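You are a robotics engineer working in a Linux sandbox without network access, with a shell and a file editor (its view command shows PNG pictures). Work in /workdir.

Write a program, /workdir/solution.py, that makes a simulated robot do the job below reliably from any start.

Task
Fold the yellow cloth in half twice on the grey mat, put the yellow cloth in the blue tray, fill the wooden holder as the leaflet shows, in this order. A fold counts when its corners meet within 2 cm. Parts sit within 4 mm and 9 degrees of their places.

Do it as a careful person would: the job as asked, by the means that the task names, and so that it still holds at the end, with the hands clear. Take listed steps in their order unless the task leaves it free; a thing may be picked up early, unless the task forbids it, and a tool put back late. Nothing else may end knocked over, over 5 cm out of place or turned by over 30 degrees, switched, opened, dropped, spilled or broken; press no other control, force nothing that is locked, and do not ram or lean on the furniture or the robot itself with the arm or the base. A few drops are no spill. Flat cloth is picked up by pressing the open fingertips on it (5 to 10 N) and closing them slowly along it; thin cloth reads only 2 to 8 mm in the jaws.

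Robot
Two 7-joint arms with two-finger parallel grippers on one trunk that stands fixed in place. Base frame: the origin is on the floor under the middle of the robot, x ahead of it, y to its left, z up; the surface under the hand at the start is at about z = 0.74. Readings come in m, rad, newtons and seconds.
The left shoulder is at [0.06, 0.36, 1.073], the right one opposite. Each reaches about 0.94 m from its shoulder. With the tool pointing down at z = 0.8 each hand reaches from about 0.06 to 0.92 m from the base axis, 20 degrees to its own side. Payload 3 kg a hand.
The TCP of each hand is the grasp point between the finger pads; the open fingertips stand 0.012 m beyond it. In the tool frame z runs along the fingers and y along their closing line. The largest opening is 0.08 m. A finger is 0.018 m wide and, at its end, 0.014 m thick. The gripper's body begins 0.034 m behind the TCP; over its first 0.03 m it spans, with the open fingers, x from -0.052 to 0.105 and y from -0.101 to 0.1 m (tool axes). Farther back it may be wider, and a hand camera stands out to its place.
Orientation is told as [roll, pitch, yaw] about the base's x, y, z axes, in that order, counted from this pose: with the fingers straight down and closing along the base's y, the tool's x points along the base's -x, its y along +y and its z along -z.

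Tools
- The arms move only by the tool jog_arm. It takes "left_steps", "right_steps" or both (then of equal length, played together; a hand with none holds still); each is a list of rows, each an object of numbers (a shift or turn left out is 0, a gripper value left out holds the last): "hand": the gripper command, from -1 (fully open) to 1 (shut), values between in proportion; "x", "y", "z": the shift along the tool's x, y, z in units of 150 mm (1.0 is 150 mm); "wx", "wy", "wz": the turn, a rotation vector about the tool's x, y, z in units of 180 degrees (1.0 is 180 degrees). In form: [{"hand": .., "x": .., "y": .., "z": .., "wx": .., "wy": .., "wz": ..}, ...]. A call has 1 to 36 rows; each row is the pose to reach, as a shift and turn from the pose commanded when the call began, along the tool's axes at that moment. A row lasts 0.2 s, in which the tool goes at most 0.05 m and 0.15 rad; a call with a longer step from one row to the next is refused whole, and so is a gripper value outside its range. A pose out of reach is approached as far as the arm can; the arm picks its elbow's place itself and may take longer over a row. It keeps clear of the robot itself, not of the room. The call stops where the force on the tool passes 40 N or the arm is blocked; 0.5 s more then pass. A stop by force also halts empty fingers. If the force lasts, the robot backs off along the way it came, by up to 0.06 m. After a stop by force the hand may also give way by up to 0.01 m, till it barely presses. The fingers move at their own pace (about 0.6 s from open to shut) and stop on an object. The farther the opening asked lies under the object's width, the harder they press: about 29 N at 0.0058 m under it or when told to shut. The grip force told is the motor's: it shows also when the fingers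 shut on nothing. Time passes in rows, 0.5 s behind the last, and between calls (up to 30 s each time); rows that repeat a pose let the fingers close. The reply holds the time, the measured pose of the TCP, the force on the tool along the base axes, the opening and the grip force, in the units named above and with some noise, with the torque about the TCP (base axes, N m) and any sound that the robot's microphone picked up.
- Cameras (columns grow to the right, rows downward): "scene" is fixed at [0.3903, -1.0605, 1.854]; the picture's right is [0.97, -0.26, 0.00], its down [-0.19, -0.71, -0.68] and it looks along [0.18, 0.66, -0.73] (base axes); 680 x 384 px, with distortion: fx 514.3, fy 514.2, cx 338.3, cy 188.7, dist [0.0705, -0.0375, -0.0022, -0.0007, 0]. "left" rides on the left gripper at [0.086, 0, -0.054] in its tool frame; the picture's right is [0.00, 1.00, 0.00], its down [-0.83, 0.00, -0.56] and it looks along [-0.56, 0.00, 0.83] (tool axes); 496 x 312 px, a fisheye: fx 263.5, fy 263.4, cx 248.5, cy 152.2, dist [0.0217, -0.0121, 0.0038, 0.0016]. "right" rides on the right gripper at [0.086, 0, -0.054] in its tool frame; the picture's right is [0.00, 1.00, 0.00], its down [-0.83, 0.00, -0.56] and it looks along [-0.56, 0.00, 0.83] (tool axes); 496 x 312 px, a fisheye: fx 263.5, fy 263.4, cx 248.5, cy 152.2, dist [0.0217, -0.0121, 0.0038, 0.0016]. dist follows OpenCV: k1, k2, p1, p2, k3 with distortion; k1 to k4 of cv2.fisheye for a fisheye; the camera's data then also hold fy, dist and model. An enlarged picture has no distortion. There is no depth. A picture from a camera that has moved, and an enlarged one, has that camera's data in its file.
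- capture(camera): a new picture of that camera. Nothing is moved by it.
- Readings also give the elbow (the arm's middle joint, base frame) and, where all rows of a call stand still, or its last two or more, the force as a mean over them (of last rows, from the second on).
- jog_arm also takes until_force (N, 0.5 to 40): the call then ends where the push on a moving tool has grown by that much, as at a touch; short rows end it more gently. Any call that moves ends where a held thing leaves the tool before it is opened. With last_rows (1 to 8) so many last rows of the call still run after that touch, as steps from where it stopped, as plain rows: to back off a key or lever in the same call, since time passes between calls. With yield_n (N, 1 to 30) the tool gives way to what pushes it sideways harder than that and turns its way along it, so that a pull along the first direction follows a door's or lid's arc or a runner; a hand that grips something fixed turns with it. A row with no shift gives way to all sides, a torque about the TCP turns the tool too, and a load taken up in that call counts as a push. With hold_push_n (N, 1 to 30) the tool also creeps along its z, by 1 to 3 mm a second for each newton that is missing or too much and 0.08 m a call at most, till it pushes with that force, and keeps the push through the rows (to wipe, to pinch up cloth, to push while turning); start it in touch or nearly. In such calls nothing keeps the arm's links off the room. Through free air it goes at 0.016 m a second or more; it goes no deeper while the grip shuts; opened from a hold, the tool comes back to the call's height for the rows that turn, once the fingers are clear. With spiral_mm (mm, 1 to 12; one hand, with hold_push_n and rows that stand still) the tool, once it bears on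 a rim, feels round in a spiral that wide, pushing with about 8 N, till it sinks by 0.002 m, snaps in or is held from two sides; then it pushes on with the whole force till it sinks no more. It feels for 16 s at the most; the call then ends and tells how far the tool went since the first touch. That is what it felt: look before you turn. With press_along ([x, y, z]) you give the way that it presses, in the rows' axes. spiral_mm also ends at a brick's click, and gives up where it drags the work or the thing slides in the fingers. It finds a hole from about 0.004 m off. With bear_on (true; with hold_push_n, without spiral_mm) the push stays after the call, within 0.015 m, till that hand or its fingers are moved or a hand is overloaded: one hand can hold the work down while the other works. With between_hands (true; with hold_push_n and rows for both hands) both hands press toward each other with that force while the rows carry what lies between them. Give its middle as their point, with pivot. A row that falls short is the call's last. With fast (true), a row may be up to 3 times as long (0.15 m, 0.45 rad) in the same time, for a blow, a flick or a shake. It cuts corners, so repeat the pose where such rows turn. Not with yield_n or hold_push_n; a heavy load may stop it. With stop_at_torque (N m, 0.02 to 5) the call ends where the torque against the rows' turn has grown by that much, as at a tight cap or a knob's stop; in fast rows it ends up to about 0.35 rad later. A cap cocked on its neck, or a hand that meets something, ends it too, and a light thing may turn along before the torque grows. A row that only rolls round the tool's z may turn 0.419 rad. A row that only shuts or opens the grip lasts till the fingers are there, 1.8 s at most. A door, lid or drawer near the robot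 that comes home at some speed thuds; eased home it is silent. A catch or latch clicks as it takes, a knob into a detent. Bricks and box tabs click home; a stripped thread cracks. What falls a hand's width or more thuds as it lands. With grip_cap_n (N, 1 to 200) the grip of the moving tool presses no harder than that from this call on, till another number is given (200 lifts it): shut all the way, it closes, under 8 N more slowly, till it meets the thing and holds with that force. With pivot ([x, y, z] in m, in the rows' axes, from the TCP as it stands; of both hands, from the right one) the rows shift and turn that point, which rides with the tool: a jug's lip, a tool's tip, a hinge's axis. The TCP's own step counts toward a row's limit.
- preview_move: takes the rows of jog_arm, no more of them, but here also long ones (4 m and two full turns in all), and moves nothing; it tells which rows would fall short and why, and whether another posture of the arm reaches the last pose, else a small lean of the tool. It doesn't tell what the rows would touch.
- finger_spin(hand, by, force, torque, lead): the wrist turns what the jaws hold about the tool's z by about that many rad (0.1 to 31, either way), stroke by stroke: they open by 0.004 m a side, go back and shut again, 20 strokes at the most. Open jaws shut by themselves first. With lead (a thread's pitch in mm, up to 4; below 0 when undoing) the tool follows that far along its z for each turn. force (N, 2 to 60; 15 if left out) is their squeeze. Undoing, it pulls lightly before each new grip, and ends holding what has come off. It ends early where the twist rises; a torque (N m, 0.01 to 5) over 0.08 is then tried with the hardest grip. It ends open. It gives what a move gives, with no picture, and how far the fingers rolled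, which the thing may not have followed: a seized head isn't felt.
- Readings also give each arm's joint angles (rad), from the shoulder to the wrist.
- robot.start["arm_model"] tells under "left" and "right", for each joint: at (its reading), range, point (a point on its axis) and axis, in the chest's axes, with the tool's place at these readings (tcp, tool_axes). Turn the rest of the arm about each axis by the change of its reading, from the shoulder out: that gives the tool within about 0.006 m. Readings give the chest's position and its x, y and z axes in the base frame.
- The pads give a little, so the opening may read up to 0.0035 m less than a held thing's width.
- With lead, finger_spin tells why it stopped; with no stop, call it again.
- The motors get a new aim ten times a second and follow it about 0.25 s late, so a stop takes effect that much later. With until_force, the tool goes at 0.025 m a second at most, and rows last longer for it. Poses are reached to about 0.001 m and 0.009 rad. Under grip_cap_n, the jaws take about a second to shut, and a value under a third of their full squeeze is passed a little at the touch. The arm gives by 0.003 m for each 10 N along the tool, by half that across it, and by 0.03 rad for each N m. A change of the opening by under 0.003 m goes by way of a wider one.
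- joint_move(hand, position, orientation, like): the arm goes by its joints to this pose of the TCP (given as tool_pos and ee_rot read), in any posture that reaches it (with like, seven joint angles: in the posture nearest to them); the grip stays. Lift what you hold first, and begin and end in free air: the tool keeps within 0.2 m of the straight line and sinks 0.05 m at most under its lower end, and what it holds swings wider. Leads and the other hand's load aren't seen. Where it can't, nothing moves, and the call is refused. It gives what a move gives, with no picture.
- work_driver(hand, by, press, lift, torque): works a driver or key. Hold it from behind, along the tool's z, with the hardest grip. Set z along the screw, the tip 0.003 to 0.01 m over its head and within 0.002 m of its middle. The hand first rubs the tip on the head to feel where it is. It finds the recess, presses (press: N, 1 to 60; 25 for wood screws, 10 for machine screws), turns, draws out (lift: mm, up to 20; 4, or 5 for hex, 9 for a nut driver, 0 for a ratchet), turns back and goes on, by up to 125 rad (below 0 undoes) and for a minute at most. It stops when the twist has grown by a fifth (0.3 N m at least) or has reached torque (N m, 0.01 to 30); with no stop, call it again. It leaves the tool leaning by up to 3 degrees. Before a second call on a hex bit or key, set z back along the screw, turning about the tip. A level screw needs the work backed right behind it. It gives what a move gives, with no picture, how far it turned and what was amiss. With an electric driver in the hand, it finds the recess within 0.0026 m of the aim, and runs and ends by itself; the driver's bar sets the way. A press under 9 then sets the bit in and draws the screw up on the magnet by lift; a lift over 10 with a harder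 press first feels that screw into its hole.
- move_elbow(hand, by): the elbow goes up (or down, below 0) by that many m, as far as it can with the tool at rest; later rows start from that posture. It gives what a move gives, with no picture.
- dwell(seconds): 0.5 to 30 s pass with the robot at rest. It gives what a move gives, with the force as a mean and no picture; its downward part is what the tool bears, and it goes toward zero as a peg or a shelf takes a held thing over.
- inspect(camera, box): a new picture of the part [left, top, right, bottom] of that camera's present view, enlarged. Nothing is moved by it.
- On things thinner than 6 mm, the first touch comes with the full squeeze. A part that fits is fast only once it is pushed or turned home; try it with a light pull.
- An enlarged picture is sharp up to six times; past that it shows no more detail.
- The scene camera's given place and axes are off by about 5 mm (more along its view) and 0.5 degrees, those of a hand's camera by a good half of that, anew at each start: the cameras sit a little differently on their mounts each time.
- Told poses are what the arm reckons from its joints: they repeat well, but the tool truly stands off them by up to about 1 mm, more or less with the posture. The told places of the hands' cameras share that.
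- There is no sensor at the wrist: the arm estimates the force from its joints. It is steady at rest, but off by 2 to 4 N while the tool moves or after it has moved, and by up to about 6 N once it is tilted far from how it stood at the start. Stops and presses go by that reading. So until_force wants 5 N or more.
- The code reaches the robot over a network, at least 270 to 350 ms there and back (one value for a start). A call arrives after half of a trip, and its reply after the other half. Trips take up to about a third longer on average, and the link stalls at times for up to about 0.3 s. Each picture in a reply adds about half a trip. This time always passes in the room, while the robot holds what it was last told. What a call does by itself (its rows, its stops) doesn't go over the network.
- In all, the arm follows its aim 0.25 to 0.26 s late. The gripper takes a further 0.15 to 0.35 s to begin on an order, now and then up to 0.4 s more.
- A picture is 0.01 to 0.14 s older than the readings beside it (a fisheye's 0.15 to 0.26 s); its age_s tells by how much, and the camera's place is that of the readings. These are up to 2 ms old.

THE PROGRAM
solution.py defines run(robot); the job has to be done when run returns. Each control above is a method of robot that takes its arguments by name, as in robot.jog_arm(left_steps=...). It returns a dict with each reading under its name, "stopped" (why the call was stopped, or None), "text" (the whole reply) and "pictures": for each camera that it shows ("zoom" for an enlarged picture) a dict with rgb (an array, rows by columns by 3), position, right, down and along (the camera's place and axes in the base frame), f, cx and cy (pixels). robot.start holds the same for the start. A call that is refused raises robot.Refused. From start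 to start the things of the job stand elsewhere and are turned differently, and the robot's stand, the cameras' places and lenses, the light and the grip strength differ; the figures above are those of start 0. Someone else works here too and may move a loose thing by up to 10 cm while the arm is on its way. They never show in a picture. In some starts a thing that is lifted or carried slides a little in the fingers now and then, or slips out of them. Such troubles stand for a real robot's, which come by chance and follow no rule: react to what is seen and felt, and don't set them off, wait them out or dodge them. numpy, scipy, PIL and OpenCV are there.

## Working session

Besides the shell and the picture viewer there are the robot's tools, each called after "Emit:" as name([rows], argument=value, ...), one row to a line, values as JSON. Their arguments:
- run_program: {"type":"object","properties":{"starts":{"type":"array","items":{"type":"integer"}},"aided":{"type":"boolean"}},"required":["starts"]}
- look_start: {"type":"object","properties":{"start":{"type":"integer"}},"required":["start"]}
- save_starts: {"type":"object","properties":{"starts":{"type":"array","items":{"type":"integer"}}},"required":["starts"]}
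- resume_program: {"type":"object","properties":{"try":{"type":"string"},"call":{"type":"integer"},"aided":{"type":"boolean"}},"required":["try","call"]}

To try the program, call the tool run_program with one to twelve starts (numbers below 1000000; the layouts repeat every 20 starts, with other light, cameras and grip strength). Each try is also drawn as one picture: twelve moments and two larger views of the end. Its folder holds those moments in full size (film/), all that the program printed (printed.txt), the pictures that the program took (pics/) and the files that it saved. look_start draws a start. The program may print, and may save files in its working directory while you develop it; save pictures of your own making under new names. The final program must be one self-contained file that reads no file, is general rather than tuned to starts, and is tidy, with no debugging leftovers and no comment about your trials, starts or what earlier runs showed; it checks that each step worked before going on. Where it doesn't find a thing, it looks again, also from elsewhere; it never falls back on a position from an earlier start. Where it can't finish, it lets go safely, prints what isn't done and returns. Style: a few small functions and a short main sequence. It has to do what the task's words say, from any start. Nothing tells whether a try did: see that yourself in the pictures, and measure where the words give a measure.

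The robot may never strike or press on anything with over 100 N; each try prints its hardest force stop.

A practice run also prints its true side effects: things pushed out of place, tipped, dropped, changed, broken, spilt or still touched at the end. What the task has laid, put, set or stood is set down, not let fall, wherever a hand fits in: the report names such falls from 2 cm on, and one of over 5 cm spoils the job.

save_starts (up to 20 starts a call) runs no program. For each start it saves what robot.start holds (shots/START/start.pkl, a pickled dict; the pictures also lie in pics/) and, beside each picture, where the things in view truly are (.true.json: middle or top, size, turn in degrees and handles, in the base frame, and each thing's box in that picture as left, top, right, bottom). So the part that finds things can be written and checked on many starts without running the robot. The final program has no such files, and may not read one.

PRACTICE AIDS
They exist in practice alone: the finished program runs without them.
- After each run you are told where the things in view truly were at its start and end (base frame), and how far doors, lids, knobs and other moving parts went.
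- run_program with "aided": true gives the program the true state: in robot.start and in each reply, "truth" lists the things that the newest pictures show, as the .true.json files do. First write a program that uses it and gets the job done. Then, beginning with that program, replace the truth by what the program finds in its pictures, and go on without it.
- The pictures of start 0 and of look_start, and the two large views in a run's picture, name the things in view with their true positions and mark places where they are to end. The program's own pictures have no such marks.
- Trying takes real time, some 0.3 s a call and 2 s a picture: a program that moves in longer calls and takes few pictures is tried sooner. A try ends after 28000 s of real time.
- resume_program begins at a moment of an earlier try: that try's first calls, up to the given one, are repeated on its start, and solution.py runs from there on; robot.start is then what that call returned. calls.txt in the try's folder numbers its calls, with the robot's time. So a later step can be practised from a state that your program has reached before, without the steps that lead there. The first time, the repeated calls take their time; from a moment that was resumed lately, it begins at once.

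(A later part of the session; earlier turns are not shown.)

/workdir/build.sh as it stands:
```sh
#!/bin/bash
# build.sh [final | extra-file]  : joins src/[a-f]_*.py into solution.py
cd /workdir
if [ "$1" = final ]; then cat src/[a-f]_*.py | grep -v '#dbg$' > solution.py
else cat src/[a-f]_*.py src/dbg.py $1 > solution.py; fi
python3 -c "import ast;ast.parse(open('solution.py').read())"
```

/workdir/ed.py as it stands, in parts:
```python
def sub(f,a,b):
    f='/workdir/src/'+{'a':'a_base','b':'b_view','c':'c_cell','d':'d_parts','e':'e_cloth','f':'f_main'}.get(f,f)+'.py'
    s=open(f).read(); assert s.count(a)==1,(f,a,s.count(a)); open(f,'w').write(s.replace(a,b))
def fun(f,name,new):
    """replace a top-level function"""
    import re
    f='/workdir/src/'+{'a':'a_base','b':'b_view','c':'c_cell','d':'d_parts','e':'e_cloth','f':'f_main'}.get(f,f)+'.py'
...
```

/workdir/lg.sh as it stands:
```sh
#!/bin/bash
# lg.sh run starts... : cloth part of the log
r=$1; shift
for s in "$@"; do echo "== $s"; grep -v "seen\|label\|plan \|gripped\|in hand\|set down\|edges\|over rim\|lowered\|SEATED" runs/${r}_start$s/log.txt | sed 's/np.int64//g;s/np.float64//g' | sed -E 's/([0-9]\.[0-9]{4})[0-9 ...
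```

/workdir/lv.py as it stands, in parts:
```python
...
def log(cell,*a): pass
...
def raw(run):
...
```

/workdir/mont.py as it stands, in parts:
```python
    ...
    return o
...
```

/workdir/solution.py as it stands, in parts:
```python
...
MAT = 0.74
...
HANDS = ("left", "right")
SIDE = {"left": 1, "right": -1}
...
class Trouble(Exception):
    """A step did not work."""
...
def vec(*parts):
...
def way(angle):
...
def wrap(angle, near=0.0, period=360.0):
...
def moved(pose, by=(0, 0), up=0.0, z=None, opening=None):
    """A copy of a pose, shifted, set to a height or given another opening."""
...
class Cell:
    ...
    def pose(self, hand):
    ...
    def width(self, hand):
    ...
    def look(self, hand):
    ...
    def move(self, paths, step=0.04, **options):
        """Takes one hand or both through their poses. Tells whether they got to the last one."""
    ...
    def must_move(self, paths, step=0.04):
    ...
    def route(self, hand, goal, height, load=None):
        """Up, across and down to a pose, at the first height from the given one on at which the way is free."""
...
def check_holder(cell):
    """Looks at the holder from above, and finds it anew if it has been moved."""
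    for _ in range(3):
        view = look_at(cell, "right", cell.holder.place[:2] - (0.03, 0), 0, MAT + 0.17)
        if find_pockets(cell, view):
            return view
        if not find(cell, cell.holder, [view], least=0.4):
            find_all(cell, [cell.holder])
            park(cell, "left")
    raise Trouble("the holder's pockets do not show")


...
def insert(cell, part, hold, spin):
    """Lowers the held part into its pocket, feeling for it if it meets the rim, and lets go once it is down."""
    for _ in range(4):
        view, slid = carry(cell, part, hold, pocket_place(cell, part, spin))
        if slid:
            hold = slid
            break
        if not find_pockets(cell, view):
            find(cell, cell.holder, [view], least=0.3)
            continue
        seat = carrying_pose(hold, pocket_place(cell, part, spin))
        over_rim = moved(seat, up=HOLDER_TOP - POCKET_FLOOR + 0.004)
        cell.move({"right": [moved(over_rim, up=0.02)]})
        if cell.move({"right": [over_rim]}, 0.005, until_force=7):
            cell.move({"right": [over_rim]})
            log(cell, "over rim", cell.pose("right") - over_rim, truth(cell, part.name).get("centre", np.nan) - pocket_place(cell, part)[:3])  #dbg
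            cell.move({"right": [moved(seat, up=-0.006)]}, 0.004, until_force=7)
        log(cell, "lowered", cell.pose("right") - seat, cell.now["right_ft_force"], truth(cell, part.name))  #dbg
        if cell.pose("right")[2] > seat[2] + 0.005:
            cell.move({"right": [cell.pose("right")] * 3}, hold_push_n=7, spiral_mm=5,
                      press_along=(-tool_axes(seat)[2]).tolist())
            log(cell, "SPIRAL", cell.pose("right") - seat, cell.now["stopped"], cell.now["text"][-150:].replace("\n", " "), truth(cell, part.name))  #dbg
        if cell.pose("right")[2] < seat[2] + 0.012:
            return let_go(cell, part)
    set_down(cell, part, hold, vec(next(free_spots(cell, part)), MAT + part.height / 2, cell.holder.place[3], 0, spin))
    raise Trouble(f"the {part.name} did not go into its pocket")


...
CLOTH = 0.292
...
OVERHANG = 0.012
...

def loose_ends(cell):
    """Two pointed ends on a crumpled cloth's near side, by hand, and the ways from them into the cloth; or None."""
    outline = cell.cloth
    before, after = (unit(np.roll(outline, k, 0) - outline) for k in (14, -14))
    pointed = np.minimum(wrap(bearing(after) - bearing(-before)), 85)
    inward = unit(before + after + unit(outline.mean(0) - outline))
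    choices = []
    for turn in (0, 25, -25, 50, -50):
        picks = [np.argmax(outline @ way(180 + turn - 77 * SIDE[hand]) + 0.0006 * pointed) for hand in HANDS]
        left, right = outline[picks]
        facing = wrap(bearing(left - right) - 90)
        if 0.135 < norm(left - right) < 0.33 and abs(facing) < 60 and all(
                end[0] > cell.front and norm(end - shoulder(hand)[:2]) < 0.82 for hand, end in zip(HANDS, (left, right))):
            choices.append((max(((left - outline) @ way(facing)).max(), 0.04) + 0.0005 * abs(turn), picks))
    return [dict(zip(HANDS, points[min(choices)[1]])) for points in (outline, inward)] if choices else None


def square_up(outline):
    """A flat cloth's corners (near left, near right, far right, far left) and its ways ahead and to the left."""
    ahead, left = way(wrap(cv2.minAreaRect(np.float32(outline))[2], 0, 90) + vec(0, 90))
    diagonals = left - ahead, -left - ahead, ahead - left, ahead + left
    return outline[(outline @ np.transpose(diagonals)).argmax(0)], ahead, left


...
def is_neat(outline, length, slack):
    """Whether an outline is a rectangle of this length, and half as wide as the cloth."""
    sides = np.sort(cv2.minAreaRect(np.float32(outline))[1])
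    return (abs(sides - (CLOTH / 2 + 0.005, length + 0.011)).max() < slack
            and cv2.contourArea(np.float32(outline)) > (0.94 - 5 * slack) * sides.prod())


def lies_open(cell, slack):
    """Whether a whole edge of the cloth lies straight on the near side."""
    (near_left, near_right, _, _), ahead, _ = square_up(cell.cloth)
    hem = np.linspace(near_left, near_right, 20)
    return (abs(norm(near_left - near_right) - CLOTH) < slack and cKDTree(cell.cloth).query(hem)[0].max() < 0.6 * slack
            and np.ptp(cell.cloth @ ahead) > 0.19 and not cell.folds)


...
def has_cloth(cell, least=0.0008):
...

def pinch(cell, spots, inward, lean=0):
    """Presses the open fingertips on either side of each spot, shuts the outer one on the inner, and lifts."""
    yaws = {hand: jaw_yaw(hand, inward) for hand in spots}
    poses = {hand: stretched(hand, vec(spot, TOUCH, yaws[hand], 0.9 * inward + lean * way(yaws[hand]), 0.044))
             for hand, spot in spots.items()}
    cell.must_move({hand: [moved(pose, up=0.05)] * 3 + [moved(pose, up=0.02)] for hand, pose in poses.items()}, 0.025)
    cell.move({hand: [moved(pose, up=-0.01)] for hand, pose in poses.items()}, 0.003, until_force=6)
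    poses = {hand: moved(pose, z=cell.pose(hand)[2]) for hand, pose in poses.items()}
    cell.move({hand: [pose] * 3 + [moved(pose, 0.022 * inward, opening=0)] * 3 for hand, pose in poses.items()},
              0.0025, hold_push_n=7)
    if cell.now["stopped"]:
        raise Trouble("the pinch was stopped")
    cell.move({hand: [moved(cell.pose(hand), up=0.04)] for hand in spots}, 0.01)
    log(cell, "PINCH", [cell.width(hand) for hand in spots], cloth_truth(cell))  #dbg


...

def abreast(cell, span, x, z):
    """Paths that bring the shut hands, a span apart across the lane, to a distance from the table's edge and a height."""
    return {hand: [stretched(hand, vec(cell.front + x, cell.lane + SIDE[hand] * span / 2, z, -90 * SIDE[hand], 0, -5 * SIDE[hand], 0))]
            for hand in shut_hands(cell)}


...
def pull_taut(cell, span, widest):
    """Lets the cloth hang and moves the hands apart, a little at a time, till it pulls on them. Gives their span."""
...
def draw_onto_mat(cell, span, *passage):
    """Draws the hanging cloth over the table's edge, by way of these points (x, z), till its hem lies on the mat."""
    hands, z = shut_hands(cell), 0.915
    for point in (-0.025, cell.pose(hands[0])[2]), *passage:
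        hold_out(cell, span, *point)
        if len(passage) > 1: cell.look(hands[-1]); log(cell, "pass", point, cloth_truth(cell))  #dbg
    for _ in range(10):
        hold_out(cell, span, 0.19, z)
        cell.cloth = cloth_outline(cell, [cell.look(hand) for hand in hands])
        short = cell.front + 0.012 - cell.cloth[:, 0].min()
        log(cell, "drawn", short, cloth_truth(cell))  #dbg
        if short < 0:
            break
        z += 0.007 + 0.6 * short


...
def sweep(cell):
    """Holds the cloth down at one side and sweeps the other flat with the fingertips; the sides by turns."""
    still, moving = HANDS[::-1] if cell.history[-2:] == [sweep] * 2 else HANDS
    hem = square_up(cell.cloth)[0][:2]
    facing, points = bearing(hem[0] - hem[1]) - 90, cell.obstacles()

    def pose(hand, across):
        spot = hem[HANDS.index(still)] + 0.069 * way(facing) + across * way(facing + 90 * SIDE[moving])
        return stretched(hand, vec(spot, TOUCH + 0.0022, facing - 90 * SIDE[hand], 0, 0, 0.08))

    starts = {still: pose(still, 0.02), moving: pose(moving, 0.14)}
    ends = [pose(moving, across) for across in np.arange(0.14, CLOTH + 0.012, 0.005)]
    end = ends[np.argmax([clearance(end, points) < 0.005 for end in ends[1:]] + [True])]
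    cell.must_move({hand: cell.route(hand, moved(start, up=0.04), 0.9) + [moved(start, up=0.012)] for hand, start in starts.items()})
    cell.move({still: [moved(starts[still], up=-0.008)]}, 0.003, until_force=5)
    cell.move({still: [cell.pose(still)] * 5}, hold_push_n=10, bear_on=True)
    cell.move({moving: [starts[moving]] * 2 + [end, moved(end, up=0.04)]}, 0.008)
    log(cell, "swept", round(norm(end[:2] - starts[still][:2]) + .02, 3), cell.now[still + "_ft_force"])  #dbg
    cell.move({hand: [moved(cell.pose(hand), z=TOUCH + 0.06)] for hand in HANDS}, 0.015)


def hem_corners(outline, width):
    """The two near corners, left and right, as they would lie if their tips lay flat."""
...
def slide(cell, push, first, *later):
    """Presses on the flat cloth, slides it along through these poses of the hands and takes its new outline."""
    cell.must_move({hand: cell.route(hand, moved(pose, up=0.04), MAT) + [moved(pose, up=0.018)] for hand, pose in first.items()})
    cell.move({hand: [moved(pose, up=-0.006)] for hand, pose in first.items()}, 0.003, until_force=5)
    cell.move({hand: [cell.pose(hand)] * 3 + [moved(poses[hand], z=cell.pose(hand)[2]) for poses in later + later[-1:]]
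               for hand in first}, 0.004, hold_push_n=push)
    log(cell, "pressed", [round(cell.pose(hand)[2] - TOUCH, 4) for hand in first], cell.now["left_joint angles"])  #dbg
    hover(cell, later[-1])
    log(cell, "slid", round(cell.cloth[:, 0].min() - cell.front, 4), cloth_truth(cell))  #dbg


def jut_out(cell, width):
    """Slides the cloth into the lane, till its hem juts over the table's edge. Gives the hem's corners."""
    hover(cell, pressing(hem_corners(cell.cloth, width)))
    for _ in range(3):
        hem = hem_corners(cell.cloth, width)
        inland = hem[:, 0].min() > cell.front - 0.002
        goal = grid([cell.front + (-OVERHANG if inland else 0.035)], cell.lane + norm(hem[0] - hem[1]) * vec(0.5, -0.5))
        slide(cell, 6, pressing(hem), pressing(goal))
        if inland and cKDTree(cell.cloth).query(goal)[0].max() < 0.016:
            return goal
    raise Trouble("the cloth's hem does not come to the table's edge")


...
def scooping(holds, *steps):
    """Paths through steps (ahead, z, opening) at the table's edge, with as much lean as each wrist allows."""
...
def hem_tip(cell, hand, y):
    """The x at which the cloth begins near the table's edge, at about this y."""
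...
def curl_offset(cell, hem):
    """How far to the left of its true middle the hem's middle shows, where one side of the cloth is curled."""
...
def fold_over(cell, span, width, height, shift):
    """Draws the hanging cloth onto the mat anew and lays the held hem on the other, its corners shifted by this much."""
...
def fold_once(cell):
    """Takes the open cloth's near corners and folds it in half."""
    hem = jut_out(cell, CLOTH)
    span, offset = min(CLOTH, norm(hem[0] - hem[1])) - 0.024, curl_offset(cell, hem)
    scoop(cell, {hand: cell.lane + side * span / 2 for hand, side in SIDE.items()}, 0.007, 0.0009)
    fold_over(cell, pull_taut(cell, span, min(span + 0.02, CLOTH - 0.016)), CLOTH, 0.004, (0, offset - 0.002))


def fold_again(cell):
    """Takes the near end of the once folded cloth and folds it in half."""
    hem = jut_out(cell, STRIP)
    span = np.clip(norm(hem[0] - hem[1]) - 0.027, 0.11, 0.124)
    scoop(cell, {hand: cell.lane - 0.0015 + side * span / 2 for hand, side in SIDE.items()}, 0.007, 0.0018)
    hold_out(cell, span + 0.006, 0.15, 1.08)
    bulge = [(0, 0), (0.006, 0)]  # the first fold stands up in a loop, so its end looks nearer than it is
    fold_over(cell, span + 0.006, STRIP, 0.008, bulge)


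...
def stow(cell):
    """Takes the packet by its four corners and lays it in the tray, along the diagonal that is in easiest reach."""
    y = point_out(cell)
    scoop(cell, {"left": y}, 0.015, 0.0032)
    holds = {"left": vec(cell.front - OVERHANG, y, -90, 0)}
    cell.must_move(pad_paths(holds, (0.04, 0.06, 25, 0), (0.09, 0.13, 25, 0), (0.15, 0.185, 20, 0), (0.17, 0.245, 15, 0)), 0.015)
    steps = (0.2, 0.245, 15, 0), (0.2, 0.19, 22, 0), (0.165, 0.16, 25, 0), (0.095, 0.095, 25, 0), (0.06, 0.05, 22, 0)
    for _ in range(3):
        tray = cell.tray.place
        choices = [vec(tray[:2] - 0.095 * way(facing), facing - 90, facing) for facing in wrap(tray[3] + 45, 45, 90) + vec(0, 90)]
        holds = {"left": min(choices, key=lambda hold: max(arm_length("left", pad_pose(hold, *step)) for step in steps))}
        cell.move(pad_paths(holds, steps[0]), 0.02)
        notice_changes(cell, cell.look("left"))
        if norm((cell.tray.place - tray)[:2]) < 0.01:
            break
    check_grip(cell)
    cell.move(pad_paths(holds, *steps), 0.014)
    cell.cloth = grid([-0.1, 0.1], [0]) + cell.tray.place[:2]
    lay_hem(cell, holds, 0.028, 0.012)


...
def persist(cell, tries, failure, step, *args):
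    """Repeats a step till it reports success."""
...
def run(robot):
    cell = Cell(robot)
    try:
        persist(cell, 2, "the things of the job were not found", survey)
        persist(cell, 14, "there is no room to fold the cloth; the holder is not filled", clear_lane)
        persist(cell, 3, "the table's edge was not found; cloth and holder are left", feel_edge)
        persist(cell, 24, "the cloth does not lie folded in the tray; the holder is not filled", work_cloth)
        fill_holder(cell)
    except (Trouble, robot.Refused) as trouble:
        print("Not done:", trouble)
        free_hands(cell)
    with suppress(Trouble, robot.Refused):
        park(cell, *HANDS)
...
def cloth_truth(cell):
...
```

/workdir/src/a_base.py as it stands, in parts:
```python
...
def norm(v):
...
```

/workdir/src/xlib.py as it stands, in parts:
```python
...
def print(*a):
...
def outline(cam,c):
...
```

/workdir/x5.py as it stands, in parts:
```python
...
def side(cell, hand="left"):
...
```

```bash
cd /workdir && grep "seen" runs/050_start2361/log.txt | cut -c1-140; cat lv.py; for s in 2360 2361 2362 2364 2366 2367 2368 2370 2372 2377 2401 2410; do echo -n "$s front $(grep 'edge felt' runs/050_start$s/log.txt | awk '{print $5+$6}') "; grep -B5 "bear_on" runs/050_start$s/joints.txt | head -1 | sed -E 's/\[[^]]*,[^]]*,[^]]*,[^]]*,[^]]*\]//g' | cut -c1-160; done
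```

```text
[12 v5] seen oil bottle [ 0.5187 -0.1252  0.787   0.      0.      0.    ] 0.6 err [-0.3 -2.2]
[12 v5] seen cleaner bottle [ 0.5485 -0.2896  0.79    0.      0.      0.    ] 0.6 err [-0.5 -0.6]
[12 v5] seen finger cot jar [ 0.7649 -0.0743  0.769   0.      0.      0.    ] 0.51 err [-1.1 -1.3]
[12 v5] seen deburring stone [  0.5452  -0.2124   0.7775 -12.856    0.       0.    ] 0.84 err [-0.8 -1.4]
[12 v5] seen dusting brush [ 0.6319 -0.3707  0.787   0.      0.      0.    ] 0.62 err [-1.1 -1.7]
[12 v5] seen wooden holder [ 0.754  -0.2863  0.754  -0.1582  0.      0.    ] 0.94 err [-1.  -1.3]
[12 v5] seen blue tray [ 0.8092  0.3714  0.754  30.      0.      0.    ] 0.86 err 
[12 v5] seen leaflet [ 0.9599 -0.245   0.8725 14.146   0.      0.    ] 0.56 err [-9.1 -1. ]
[24 v6] seen finger cot jar [ 0.7653 -0.0728  0.769   0.      0.      0.    ] 0.49 err [-0.7  0.2]
[28 v7] seen finger cot jar [ 0.7661 -0.0727  0.769   0.      0.      0.    ] 0.47 err [0.1 0.3]
[54 v9] seen finger cot jar [ 0.7548 -0.4649  0.769   0.      0.      0.    ] 0.13 err [-2.2  1.1]
[54 v9] seen oil bottle [ 0.5193 -0.1229  0.787   0.      0.      0.    ] 0.61 err [0.3 0.1]
[59 v10] seen oil bottle [ 0.5188 -0.1232  0.787   0.      0.      0.    ] 0.67 err [-0.2 -0.2]
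[154 v21] seen cleaner bottle [ 0.5487 -0.2902  0.79    0.      0.      0.    ] 0.25 err [-0.3 -1.2]
import pickle,glob,cv2,numpy as np,time,sys
from mont import mont
exec(''.join(open(f).read() for f in sorted(glob.glob('/workdir/src/[a-f]_*.py'))))
np.set_printoptions(precision=4,suppress=True,linewidth=200)
def log(cell,*a): pass
def seen(*a): pass
def truth(*a): return {}
def raw(run):
    f=open(glob.glob(f'/workdir/runs/{run}/views.pkl')[0],'rb'); L=[]
    while True:
        try: L.append(pickle.load(f))
        except EOFError: return L
def load(run,idx=None):
    L=raw(run); last={tuple(r[2][0]):r[2] for r in L}; out={}
    for i in (range(len(L)) if idx is None else idx):
        r=L[i]; v=View(r[0],r[1],last[tuple(r[2][0])]); v.T={t['name']:t for t in r[4] or []}; v.t=r[3]; out[i]=v
    return out
def bgr(v): return cv2.cvtColor(v.lens['rgb'],cv2.COLOR_RGB2BGR)
def draw(im,v,thing,place,col=(255,0,255)):
    for _,p in thing.solids: cv2.polylines(im,[cv2.convexHull((v.pixels(placed(p,place))*16).round().astype(np.int32))],True,col,1,cv2.LINE_AA,4)
    return im
def shade(v):
    im=bgr(v); e=cv2.Canny((v.tones['clear']*255).astype(np.uint8),50,100); im[e>0]=(0,255,0); return im
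if __name__=='__main__':
    ims=[];lab=[]
    for a in sys.argv[2:]:
        run,idx=a.split(':'); run=run.replace('/','_start')
        for i,v in load(run,[int(k) for k in idx.split(',')]).items(): ims.append(bgr(v)); lab.append(f'{a.split(":")[0]} v{i}')
    c=int(sys.argv[1]); cv2.imwrite('v/a.png',mont(ims,c,min(1,3.2/c),lab))
2360 front 0.430345 133.4 137.3 [] l [0.7356, 0.1625, 0.7706]  [-3.2, 0.5, -0.1] r [0.737, 0.017, 0.7717]  [-0.4, -0.2, -0.4] 
2361 front 0.480045 142.6 145.9 [] l [0.7205, 0.1994, 0.7701]  [-1.1, -0.6, 1.4] r [0.721, -0.0297, 0.7697]  [1.1, -1.0, 0.3] 
2362 front 0.579745 143.1 146.6 [] l [0.8399, 0.2081, 0.7705]  [-0.2, -0.9, -0.4] r [0.8412, -0.0075, 0.7704]  [-1.9, -1.3, 0.4] 
2364 front 0.581045 155.1 158.6 [] l [0.8407, 0.2462, 0.7698]  [0.3, -0.4, 0.6] r [0.8397, -0.0057, 0.7707]  [1.3, 0.1, 0.0] 
2366 front 0.430045 207.8 211.6 [] l [0.735, 0.1493, 0.7699]  [0.7, 0.3, -1.1] r [0.7356, -0.0986, 0.7697]  [0.1, 0.7, 0.2] 
2367 front 0.529945 123.0 126.9 [] l [0.8268, 0.25, 0.7703]  [0.4, 0.4, -1.3] r [0.8263, 0.0191, 0.7693]  [0.5, -0.2, -0.3] 
2368 front 0.529645 150.2 154.2 [] l [0.8243, 0.1493, 0.7699]  [0.3, -0.2, -0.9] r [0.8239, -0.0709, 0.7703]  [0.5, 0.5, 0.9] 
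2370 front 0.380045 122.5 126.5 [] l [0.6772, 0.2036, 0.77]  [0.1, -0.8, 0.0] r [0.6765, -0.0232, 0.771]  [-0.2, 1.5, 0.7] 
2372 front 0.480145 176.6 179.9 [] l [0.7659, 0.1097, 0.7705]  [-1.6, -1.6, 0.6] r [0.7649, -0.111, 0.7708]  [-0.4, -0.6, -0.6] 
2377 front 0.430545 191.2 194.8 [] l [0.6894, 0.1639, 0.7701]  [0.2, -2.6, -2.0] r [0.6893, -0.0844, 0.7706]  [-0.6, -0.7, -0.4] 
2401 front 0.479945 142.6 145.8 [] l [0.7261, 0.1949, 0.771]  [2.1, -2.1, -0.1] r [0.7247, -0.0244, 0.7709]  [0.5, 2.6, 1.4] 
2410 front 0.379945 124.7 128.5 [] l [0.6749, 0.211, 0.7699]  [-0.4, -0.4, 0.0] r [0.675, -0.0216, 0.7709]  [-1.0, 0.9, 0.6] 
```

```bash
cd /workdir && W=200 ./lg.sh 049 2362 2368 | grep -v "pull\|drawn" | grep -A14 "STEP fold_once" | cut -c1-200 | head -70; python3 tv.py 7 0.2 049/2362:18,20,22,24,26,28,30 049/2368:21,23,25,27,29,31,34,36,38,40,42,43
```

```text
[176 v18] STEP fold_once
[191 v20] pressed [(0.0021), (0.0026)] [-0.555, 0.829, 0.714, 2.07, -0.894, 0.562, -0.785]
[193 v20] LAG [[0.002, -0.001, 0.003, 0.304, 0.194, 0.182], [0.001, 0.0, 0.003, 0.103, -0.007, -0.125]] [] {'left': array([  0.6079,   0.2312,   0.812 , -90.    ,  -0.    ,  -4.    ,   0.    ]), 'righ
[194 v22] slid -0.0165 | 571,245,-1 566,-40,7 826,-22,34 857,241,15 top 34 open 0.97 d 262 266 405
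[200 v24] joints [[-2.002, 0.262], [-0.789, 0.0]] [(-0.0045), (-0.006)] | 571,245,-1 566,-40,7 826,-22,34 857,241,15 top 34 open 0.97 d 262 266 405
[208 v26] SCOOP [0.0018, 0.0] | 582,236,31 578,-20,21 826,-22,34 857,241,15 top 34 open 0.95 d 248 256 382
[217 v28] joints [[-1.97, 0.258], [-0.784, 0.007]] [(-0.0025), (-0.003)] | 570,244,0 567,-37,11 826,-22,34 857,241,15 top 34 open 0.97 d 260 266 402
[225 v30] SCOOP [0.002, 0.0] | 582,232,35 579,-20,22 827,-22,35 854,242,16 top 35 open 0.94 d 248 252 380
[232 v30] TROUBLE the fingers did not get all of the hem
[241 v31] LOOK [0.299 0.301] 0.0873 | 568,242,-3 567,-37,12 827,-22,35 855,242,15 top 35 open 0.95 d 261 266 401
[241 v31] STEP fold_once
[255 v33] pressed [(0.0023), (0.0029)] [-0.45, 0.871, 0.649, 1.911, -0.764, 0.613, -0.895]
[257 v35] slid 0.024 | 613,245,1 613,-41,11 826,-22,35 855,242,15 top 35 open 0.83 d 215 242 372
[266 v35] pressed [(0.0022), (0.003)] [-0.463, 0.775, 0.625, 2.084, -0.787, 0.51, -0.838]
[268 v35] LAG [[0.001, -0.001, 0.004, 0.193, 0.299, -0.048], [0.001, -0.001, 0.003, 0.208, 0.273, 0.332]] [] {'left': array([  0.6079,   0.2297,   0.812 , -90.    ,  -0.    ,  -4.    ,   0.    ]), 'ri
[270 v37] slid -0.0105 | 571,242,1 572,-39,13 826,-21,34 855,242,15 top 34 open 0.95 d 256 265 399
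[275 v39] joints [[-2.0, 0.183], [-0.216, -0.042]] [(-0.0035), (-0.001)] | 571,242,1 572,-39,13 826,-21,34 855,242,15 top 34 open 0.95 d 256 265 399
[283 v41] SCOOP [0.0018, 0.0026] | 583,235,31 590,-34,20 825,-20,34 855,242,15 top 34 open 0.93 d 236 264 383
[310 v48] laid [ 0.596  0.233  0.595 -0.043] | 608,234,23 612,-45,13 590,-50,2 598,244,1 top 23 open 0.51 d 25 26 294
[313 v49] opened | 597,238,6 604,-47,8 588,-50,1 597,244,1 top 11 open 0.51 d 8 18 294
[323 v50] LOOK [0.303 0.149] 0.0436 | 597,239,3 600,-47,14 588,-50,1 597,244,1 top 14 open 0.51 d 5 18 294
[323 v50] STEP turn_strip
[339 v50] pressed [(0.0022)] [-0.07, 1.164, 0.623, 1.257, -0.721, 0.942, -0.881]
[341 v50] LAG [[0.001, -0.0, 0.004, 0.47, 0.115, -0.001]] [] {'left': array([  0.7499,   0.1   ,   0.812 , -90.    ,   0.    ,   0.    ,   0.08  ])} [[-0.098, 1.059, 0.654, 1.314, -0.684, 0.995, -0.89
[342 v51] slid 0.0105 | 892,183,4 608,154,14 602,166,1 897,184,1 top 14 open 0.51 d 6 19 296
--
[221 v21] STEP fold_once
[238 v23] pressed [(0.0021), (0.0023)] [-0.017, 0.604, 0.318, 2.232, -0.351, 0.332, -0.998]
[240 v23] LAG [[0.002, -0.001, 0.003, 0.189, 0.185, -0.104], [0.001, 0.0, 0.003, -0.312, 0.422, -0.008]] [] {'left': array([  0.558 ,   0.1701,   0.812 , -90.    ,  -0.    ,  -4.    ,   0.    ]), 'rig
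[242 v25] slid -0.012 | 521,186,0 522,-97,13 739,-101,17 737,159,3 top 22 open 0.87 d 217 218 361
[249 v27] joints [[-0.726, -0.394], [-1.784, 0.344]] [(-0.0035), (-0.0035)] | 521,186,0 522,-97,13 739,-101,17 737,159,3 top 22 open 0.87 d 217 218 361
[257 v29] SCOOP [0.0018, 0.0] | 533,179,31 538,-77,21 738,-101,16 737,159,3 top 31 open 0.85 d 201 207 347
[266 v31] joints [[-0.74, -0.393], [-1.784, 0.332]] [(-0.001), (-0.001)] | 521,186,1 523,-95,16 738,-101,16 737,159,3 top 22 open 0.87 d 215 218 360
[274 v33] SCOOP [0.0018, 0.0] | 534,177,34 541,-76,21 738,-101,17 737,159,3 top 34 open 0.85 d 199 206 345
[281 v33] TROUBLE the fingers did not get all of the hem
[290 v34] LOOK [0.299 0.27 ] 0.0759 | 522,186,1 524,-95,16 738,-101,17 737,159,3 top 22 open 0.87 d 214 217 360
[290 v34] STEP fold_once
[305 v36] pressed [(0.0023), (0.0024)] [0.522, 0.653, -0.166, 2.07, 0.4, 0.431, -1.545]
[307 v38] slid 0.0225 | 566,188,1 566,-99,14 739,-101,17 737,159,3 top 30 open 0.75 d 173 173 337
[316 v38] pressed [(0.0024), (0.0029)] [0.517, 0.572, -0.119, 2.234, 0.394, 0.326, -1.532]
[318 v40] slid -0.0075 | 525,186,1 527,-90,14 712,-109,16 739,152,4 top 22 open 0.81 d 186 217 350
[328 v40] pressed [(0.0024), (0.0035)] [0.464, 0.644, -0.112, 2.08, 0.342, 0.408, -1.508]
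[330 v42] slid 0.0225 | 569,189,1 562,-96,14 713,-109,16 739,152,4 top 31 open 0.72 d 152 174 331
[330 v42] TROUBLE the cloth's hem does not come to the table's edge
[340 v43] LOOK [0.304 0.228] 0.0629 | 569,189,1 562,-96,14 713,-109,16 739,152,4 top 31 open 0.72 d 152 174 331
[340 v43] STEP spread
[357 v45] LAG [[-0.001, -0.001, 0.003, -0.112, 0.109, -0.004], [-0.001, 0.001, 0.005, -0.121, 0.29, -0.123]] [] {'left': array([  0.5966,   0.1683,   0.7938, -91.1886,   0.9696,  -2.943 ,   0.    ]), 
[358 v45] PINCH [0.0027, 0.0027] | 597,185,38 579,-98,41 713,-109,16 739,152,4 top 52 open 0.65 d 137 150 317
[369 v45] span 0.2532 | 669,183,336 658,-113,340 674,-109,70 675,167,73 top 351 open 0.07 d 264 271 395
[390 v48] LOOK [0.293 0.297] 0.0838 | 847,176,16 853,-118,13 567,-119,3 564,170,3 top 16 open 0.95 d 283 286 408
[390 v48] STEP sweep
--
[415 v49] STEP fold_once
[430 v51] pressed [(0.0024), (0.0023)] [-0.229, 0.66, 0.494, 2.215, -0.66, 0.38, -0.778]
[432 v53] slid -0.012 | 803,186,16 807,-108,13 518,-109,1 521,186,0 top 16 open 0.98 d 282 289 410
[438 v55] joints [[-2.094, 0.136], [-0.757, -0.232]] [(-0.004), (-0.0055)] | 803,186,16 807,-108,13 518,-109,1 521,186,0 top 16 open 0.98 d 282 289 410
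[446 v57] SCOOP [0.0015, 0.0018] | 803,186,16 807,-108,13 530,-101,33 533,178,30 top 33 open 0.96 d 270 278 396
[475 v64] laid [ 0.569  0.175  0.574 -0.101] | 570,188,1 572,-108,5 585,-108,23 581,178,21 top 23 open 0.53 d 22 25 297
[477 v65] opened | 570,188,1 572,-108,5 575,-112,5 569,181,8 top 10 open 0.53 d 5 10 300
[488 v66] LOOK [0.148 0.303] 0.0439 | 570,188,1 572,-109,4 575,-112,4 569,181,7 top 10 open 0.53 d 4 9 300
[488 v66] STEP turn_strip
[501 v66] pressed [(0.0021)] [0.052, 1.063, 0.532, 1.403, -0.627, 0.846, -0.791]
[503 v66] LAG [[0.001, -0.001, 0.005, 0.124, 0.515, -0.517]] [] {'left': array([  0.7  ,   0.04 ,   0.812, -90.   ,   0.   ,   0.   ,   0.08 ])} [[0.031, 0.96, 0.564, 1.443, -0.588, 0.922, -0.805]]
[504 v67] slid 0.015 | 848,123,1 553,103,4 551,100,4 841,120,7 top 10 open 0.52 d 4 10 298
[510 v68] LOOK [0.3   0.149] 0.0431 | 848,123,1 553,103,4 551,100,4 841,120,7 top 10 open 0.52 d 4 10 298
[510 v68] STEP fold_again
[525 v70] pressed [(0.0034), (0.0026)] [-0.098, 0.716, 0.511, 2.107, -0.648, 0.44, -0.667]
```

View /workdir/v/a.png

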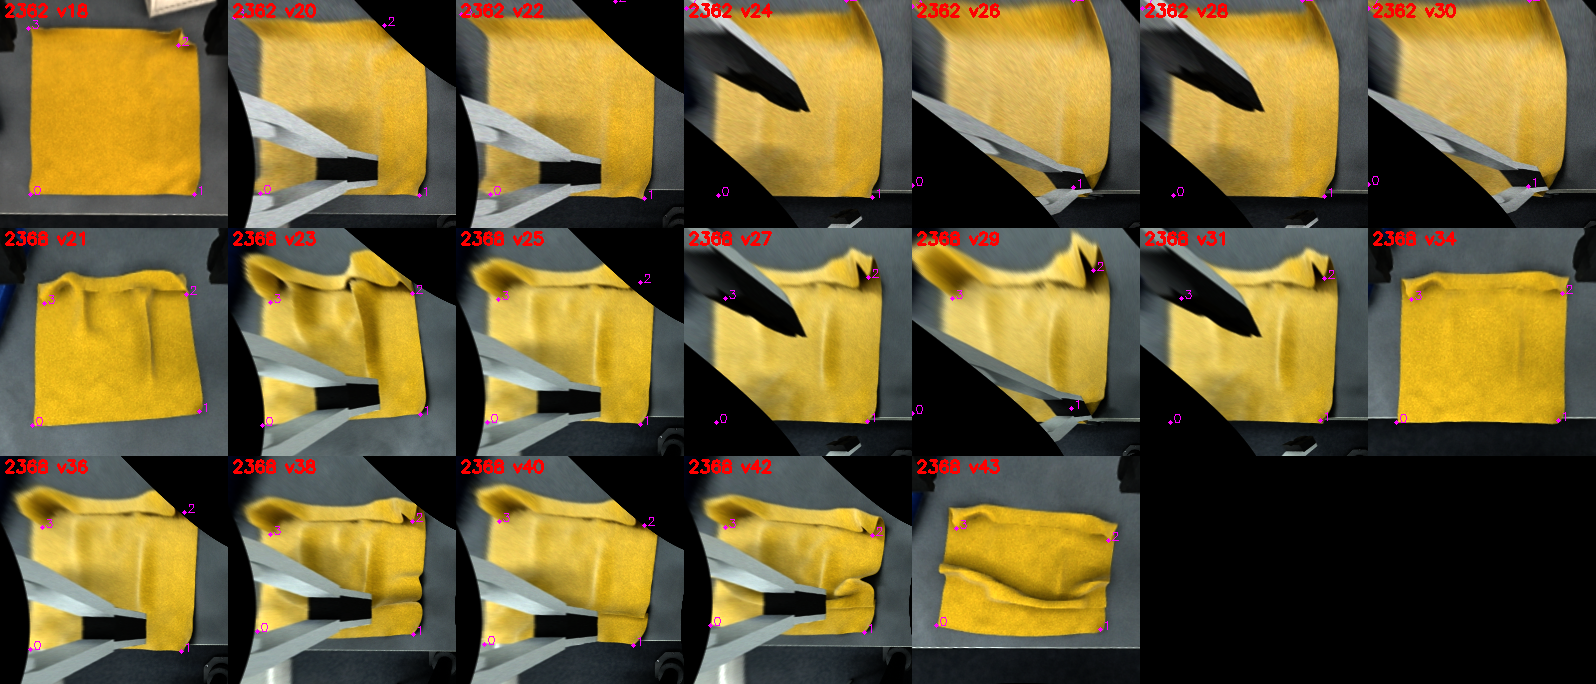

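```bash
cd /workdir && cat > t41.py <<'EOF'
"""fold-1 scoop: corner offsets (outward +) from the jaws before/after the scoop and when laid"""
from lv import *
import re
for d in sorted(glob.glob(f'runs/{sys.argv[1]}_*')):
    L=open(d+'/log.txt').readlines(); step=None; R=raw(d[5:]); last={tuple(r[2][0]):r[2] for r in R}
    def tcp(i):
        r=R[i]; ax=np.array([r[0][k] for k in ("right","down","along")]); m=r[2]; return r[0]['position']-ax.T@m[1]@m[0]
    def cs(l): return np.array([[int(k) for k in p.split(',')] for p in l.split('| ')[1].split(' top')[0].split()])
    for l in L:
        if 'STEP' in l: step=l.split()[-1]
        if step=='fold_once' and ('joints' in l or 'SCOOP' in l) and '|' in l:
            i=int(l.split(']')[0].split('v')[1]); c=cs(l); out=[]
            for k,s in ((i-1,1),(i,-1)):
                p=tcp(k)*1e3; q=c[norm(c[:,:2]-p[:2]).argmin()]; out.append((round(s*(q[1]-p[1])),int(q[2])))
            print(d[-4:] if 'joints' in l else '  ->',out,l.split('SCOOP')[1].split('|')[0] if 'SCOOP' in l else '',end='' if 'joints' in l else '\n')
EOF
python3 t41.py 049
```

```text
2360 [(12, 2), (14, 0)]   -> [(1, 33), (8, 31)]  [0.0019, 0.0018] 
2362 [(11, -1), (6, 7)]   -> [(2, 31), (-14, 21)]  [0.0018, 0.0] 
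2362 [(10, 0), (3, 11)]   -> [(-2, 35), (-15, 22)]  [0.002, 0.0] 
2362 [(10, 1), (6, 13)]   -> [(2, 31), (2, 20)]  [0.0018, 0.0026] 
2364 [(10, -2), (11, 6)]   -> [(1, 31), (-2, 29)]  [0.0018, 0.0015] 
2366 [(16, 1), (10, 7)]   -> [(5, 32), (-6, 30)]  [0.0021, 0.0016] 
2367 [(11, 1), (10, 10)]   -> [(3, 32), (-6, 31)]  [0.0017, 0.0017] 
2368 [(13, 0), (4, 13)]   -> [(6, 31), (-16, 21)]  [0.0018, 0.0] 
2368 [(13, 1), (3, 16)]   -> [(4, 34), (-17, 21)]  [0.0018, 0.0] 
2368 [(12, 0), (15, 1)]   -> [(3, 30), (8, 33)]  [0.0015, 0.0018] 
2370 [(11, -12), (3, 12)]   -> [(-5, 45), (1, 35)]  [0.0021, 0.0019] 
2370 [(5, -12), (0, 20)]   -> [(7, 21), (4, 1)]  [0.0021, 0.0034] 
2372 [(12, 3), (8, 10)]   -> [(3, 33), (-1, 31)]  [0.0016, 0.0016] 
2377 [(11, -1), (11, 9)]   -> [(3, 32), (-4, 27)]  [0.0018, 0.0017] 
2379 [(11, 0), (10, 8)]   -> [(0, 35), (-3, 31)]  [0.0019, 0.0017] 
2399 [(13, 0), (15, 4)]   -> [(3, 32), (6, 32)]  [0.0016, 0.0018] 
```

```bash
cd /workdir && cat > p.py <<'EOF'
from ed import *
sub('e','''        if len(passage) > 1: cell.look(hands[-1]); log(cell, "pass", point, cloth_truth(cell))  #dbg
''','')
sub('e','''    choices = []
    for turn in (0, 25, -25, 50, -50):
        picks = [np.argmax(outline @ way(180 + turn - 77 * SIDE[hand]) + 0.0006 * pointed) for hand in HANDS]''',
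'''    aside, choices = 50 if area(outline) > 0.045 else 77, []
    for turn in (0, 25, -25, 50, -50):
        picks = [np.argmax(outline @ way(180 + turn - aside * SIDE[hand]) + 0.0006 * pointed) for hand in HANDS]''')
sub('e','''def loose_ends(cell):''','''def area(outline):
    return cv2.contourArea(np.float32(outline))


def loose_ends(cell):''')
sub('e','''            and cv2.contourArea(np.float32(outline)) > (0.94''','''            and area(outline) > (0.94''')
fun('e','lies_open','''
def lies_open(cell, slack):
    """Whether most of the cloth lies open, with a whole edge straight on the near side."""
    hem = np.linspace(*near_corners(cell.cloth), 20)
    return (abs(norm(hem[0] - hem[-1]) - CLOTH) < slack and cKDTree(cell.cloth).query(hem)[0].max() < 0.6 * slack
            and area(cell.cloth) > 0.06 - 0.2 * slack and not cell.folds)
''')
fun('e','square_up','''
def near_corners(outline):
    """The near left and near right corners of an outline that is about square."""
    ahead, left = way(wrap(cv2.minAreaRect(np.float32(outline))[2], 0, 90) + vec(0, 90))
    return outline[(outline @ np.transpose([left - ahead, -left - ahead])).argmax(0)]
''')
sub('e','hem = square_up(cell.cloth)[0][:2]','hem = near_corners(cell.cloth)')
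sub('e','''def pinch(cell, spots, inward, lean=0):''','''def press_down(cell, poses):
    """Lowers the fingertips at these poses till they press lightly on the cloth."""
    cell.move({hand: [moved(pose, up=-0.01)] for hand, pose in poses.items()}, 0.003, until_force=6)
    cell.move({hand: [moved(cell.pose(hand), up=-0.0015)] for hand in poses})


def pinch(cell, spots, inward, lean=0):''')
sub('e','''    cell.move({hand: [moved(pose, up=-0.01)] for hand, pose in poses.items()}, 0.003, until_force=6)
    poses = {hand: moved(pose, z=cell.pose(hand)[2])''','''    press_down(cell, poses)
    poses = {hand: moved(pose, z=cell.pose(hand)[2])''')
sub('e','''    cell.move({still: [moved(starts[still], up=-0.008)]}, 0.003, until_force=5)
''','''    press_down(cell, {still: starts[still]})
''')
sub('e','hold_push_n=10, bear_on=True','hold_push_n=9, bear_on=True')
sub('e','''    cell.move({hand: [moved(pose, up=-0.006)] for hand, pose in first.items()}, 0.003, until_force=5)
''','''    press_down(cell, first)
''')
sub('e','''moving: pose(moving, 0.14)}
    ends = [pose(moving, across) for across in np.arange(0.14,''','''moving: pose(moving, 0.145)}
    ends = [pose(moving, across) for across in np.arange(0.145,''')
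sub('e','''    for _ in range(3):
        hem = hem_corners(cell.cloth, width)''','''    for _ in range(4):
        hem = hem_corners(cell.cloth, width)''')
sub('e','(-OVERHANG if inland else 0.035)','(-OVERHANG if inland else 0.015)')
sub('e','query(goal)[0].max() < 0.016','query(goal)[0].max() < 0.019')
fun('e','scoop','''
def scoop(cell, thickness, *tries):
    """Takes a hem that juts out: the near pad rises against it and lifts it, and the far one shuts on that.

    A try tells at which y each hand takes it, and how deep. Where a layer is missed, the hem is put back for the next.
    """
    above = -0.025, 0.03, 0.08
    for ys, push in tries:
        holds = {hand: vec(cell.front - 0.004, y, -90 * SIDE[hand], 0) for hand, y in zip(HANDS, ys)}
        cell.must_move({hand: cell.route(hand, pose, MAT) + [pose] for hand, (pose,) in scooping(holds, above).items()}, 0.025)
        for hand, hold in holds.items():
            hold[0] = min(hem_tip(cell, hand, hold[1]) + push, cell.front - 0.001)
        cell.must_move(scooping(holds, (-0.027, -0.02, 0.08)), 0.025)
        log(cell, "joints", [cell.now[hand + "_joint angles"][4:6] for hand in holds], [round(h[0] - cell.front, 4) for h in holds.values()], cloth_truth(cell))  #dbg
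        cell.must_move(scooping(holds, (-0.006, -0.02, 0.08), (0.0015, 0.005, 0.075), (0.011, 0.021, 0.02), *[(0.011, 0.021, 0)] * 3), 0.0025)
        if all([hem_tip(cell, hand, hold[1]) > cell.front + 0.002 for hand, hold in holds.items()]) and has_cloth(cell, thickness):
            log(cell, "SCOOP", [cell.width(hand) for hand in holds], cloth_truth(cell))  #dbg
            return
        log(cell, "SCOOP", [cell.width(hand) for hand in holds], cloth_truth(cell))  #dbg
        cell.must_move(scooping(holds, (0.008, 0.02, 0.02), (0.004, 0.02, 0.02), (-0.045, 0.01, 0.02), (-0.045, 0.03, 0.08), above), 0.006)
    raise Trouble("the fingers did not get all of the hem")
''')
sub('e','''    span, offset = min(CLOTH, norm(hem[0] - hem[1])) - 0.024, curl_offset(cell, hem)
    scoop(cell, {hand: cell.lane + side * span / 2 for hand, side in SIDE.items()}, 0.007, 0.0009)
    fold_over(cell, pull_taut(cell, span, min(span + 0.02, CLOTH - 0.016)), CLOTH, 0.004, (0, offset - 0.002))''',
'''    span, offset = min(CLOTH, norm(hem[0] - hem[1])) - 0.037, curl_offset(cell, hem)
    scoop(cell, 0.0009, (astride(cell, span), 0.007), (astride(cell, span - 0.014), 0.009))
    span = pull_taut(cell, cell.pose("left")[1] - cell.pose("right")[1], CLOTH - 0.018)
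    fold_over(cell, span, CLOTH, 0.004, (0, offset - 0.002))''')
sub('e','''    scoop(cell, {hand: cell.lane - 0.0015 + side * span / 2 for hand, side in SIDE.items()}, 0.007, 0.0018)''',
'''    scoop(cell, 0.0018, *((astride(cell, span) - 0.0015, push) for push in (0.007, 0.009)))''')
sub('e','''scoop(cell, {"left": y}, 0.015, 0.0032)''','''scoop(cell, 0.0032, ([y], 0.015), ([y], 0.017))''')
sub('e','''cell.lane + norm(hem[0] - hem[1]) * vec(0.5, -0.5))''','''astride(cell, norm(hem[0] - hem[1])))''')
sub('e','''def abreast(cell, span, x, z):''','''def astride(cell, span):
    """The y of the left and of the right hand, a span apart across the lane."""
    return cell.lane + span * vec(0.5, -0.5)


def abreast(cell, span, x, z):''')
sub('f','persist(cell, 24,','persist(cell, 30,')
EOF
PYTHONPATH=. python3 p.py; grep -n "square_up" src/*_*.py; ./build.sh; python3 -m pyflakes solution.py 2>/dev/null | head
```

```text
(no output)
```

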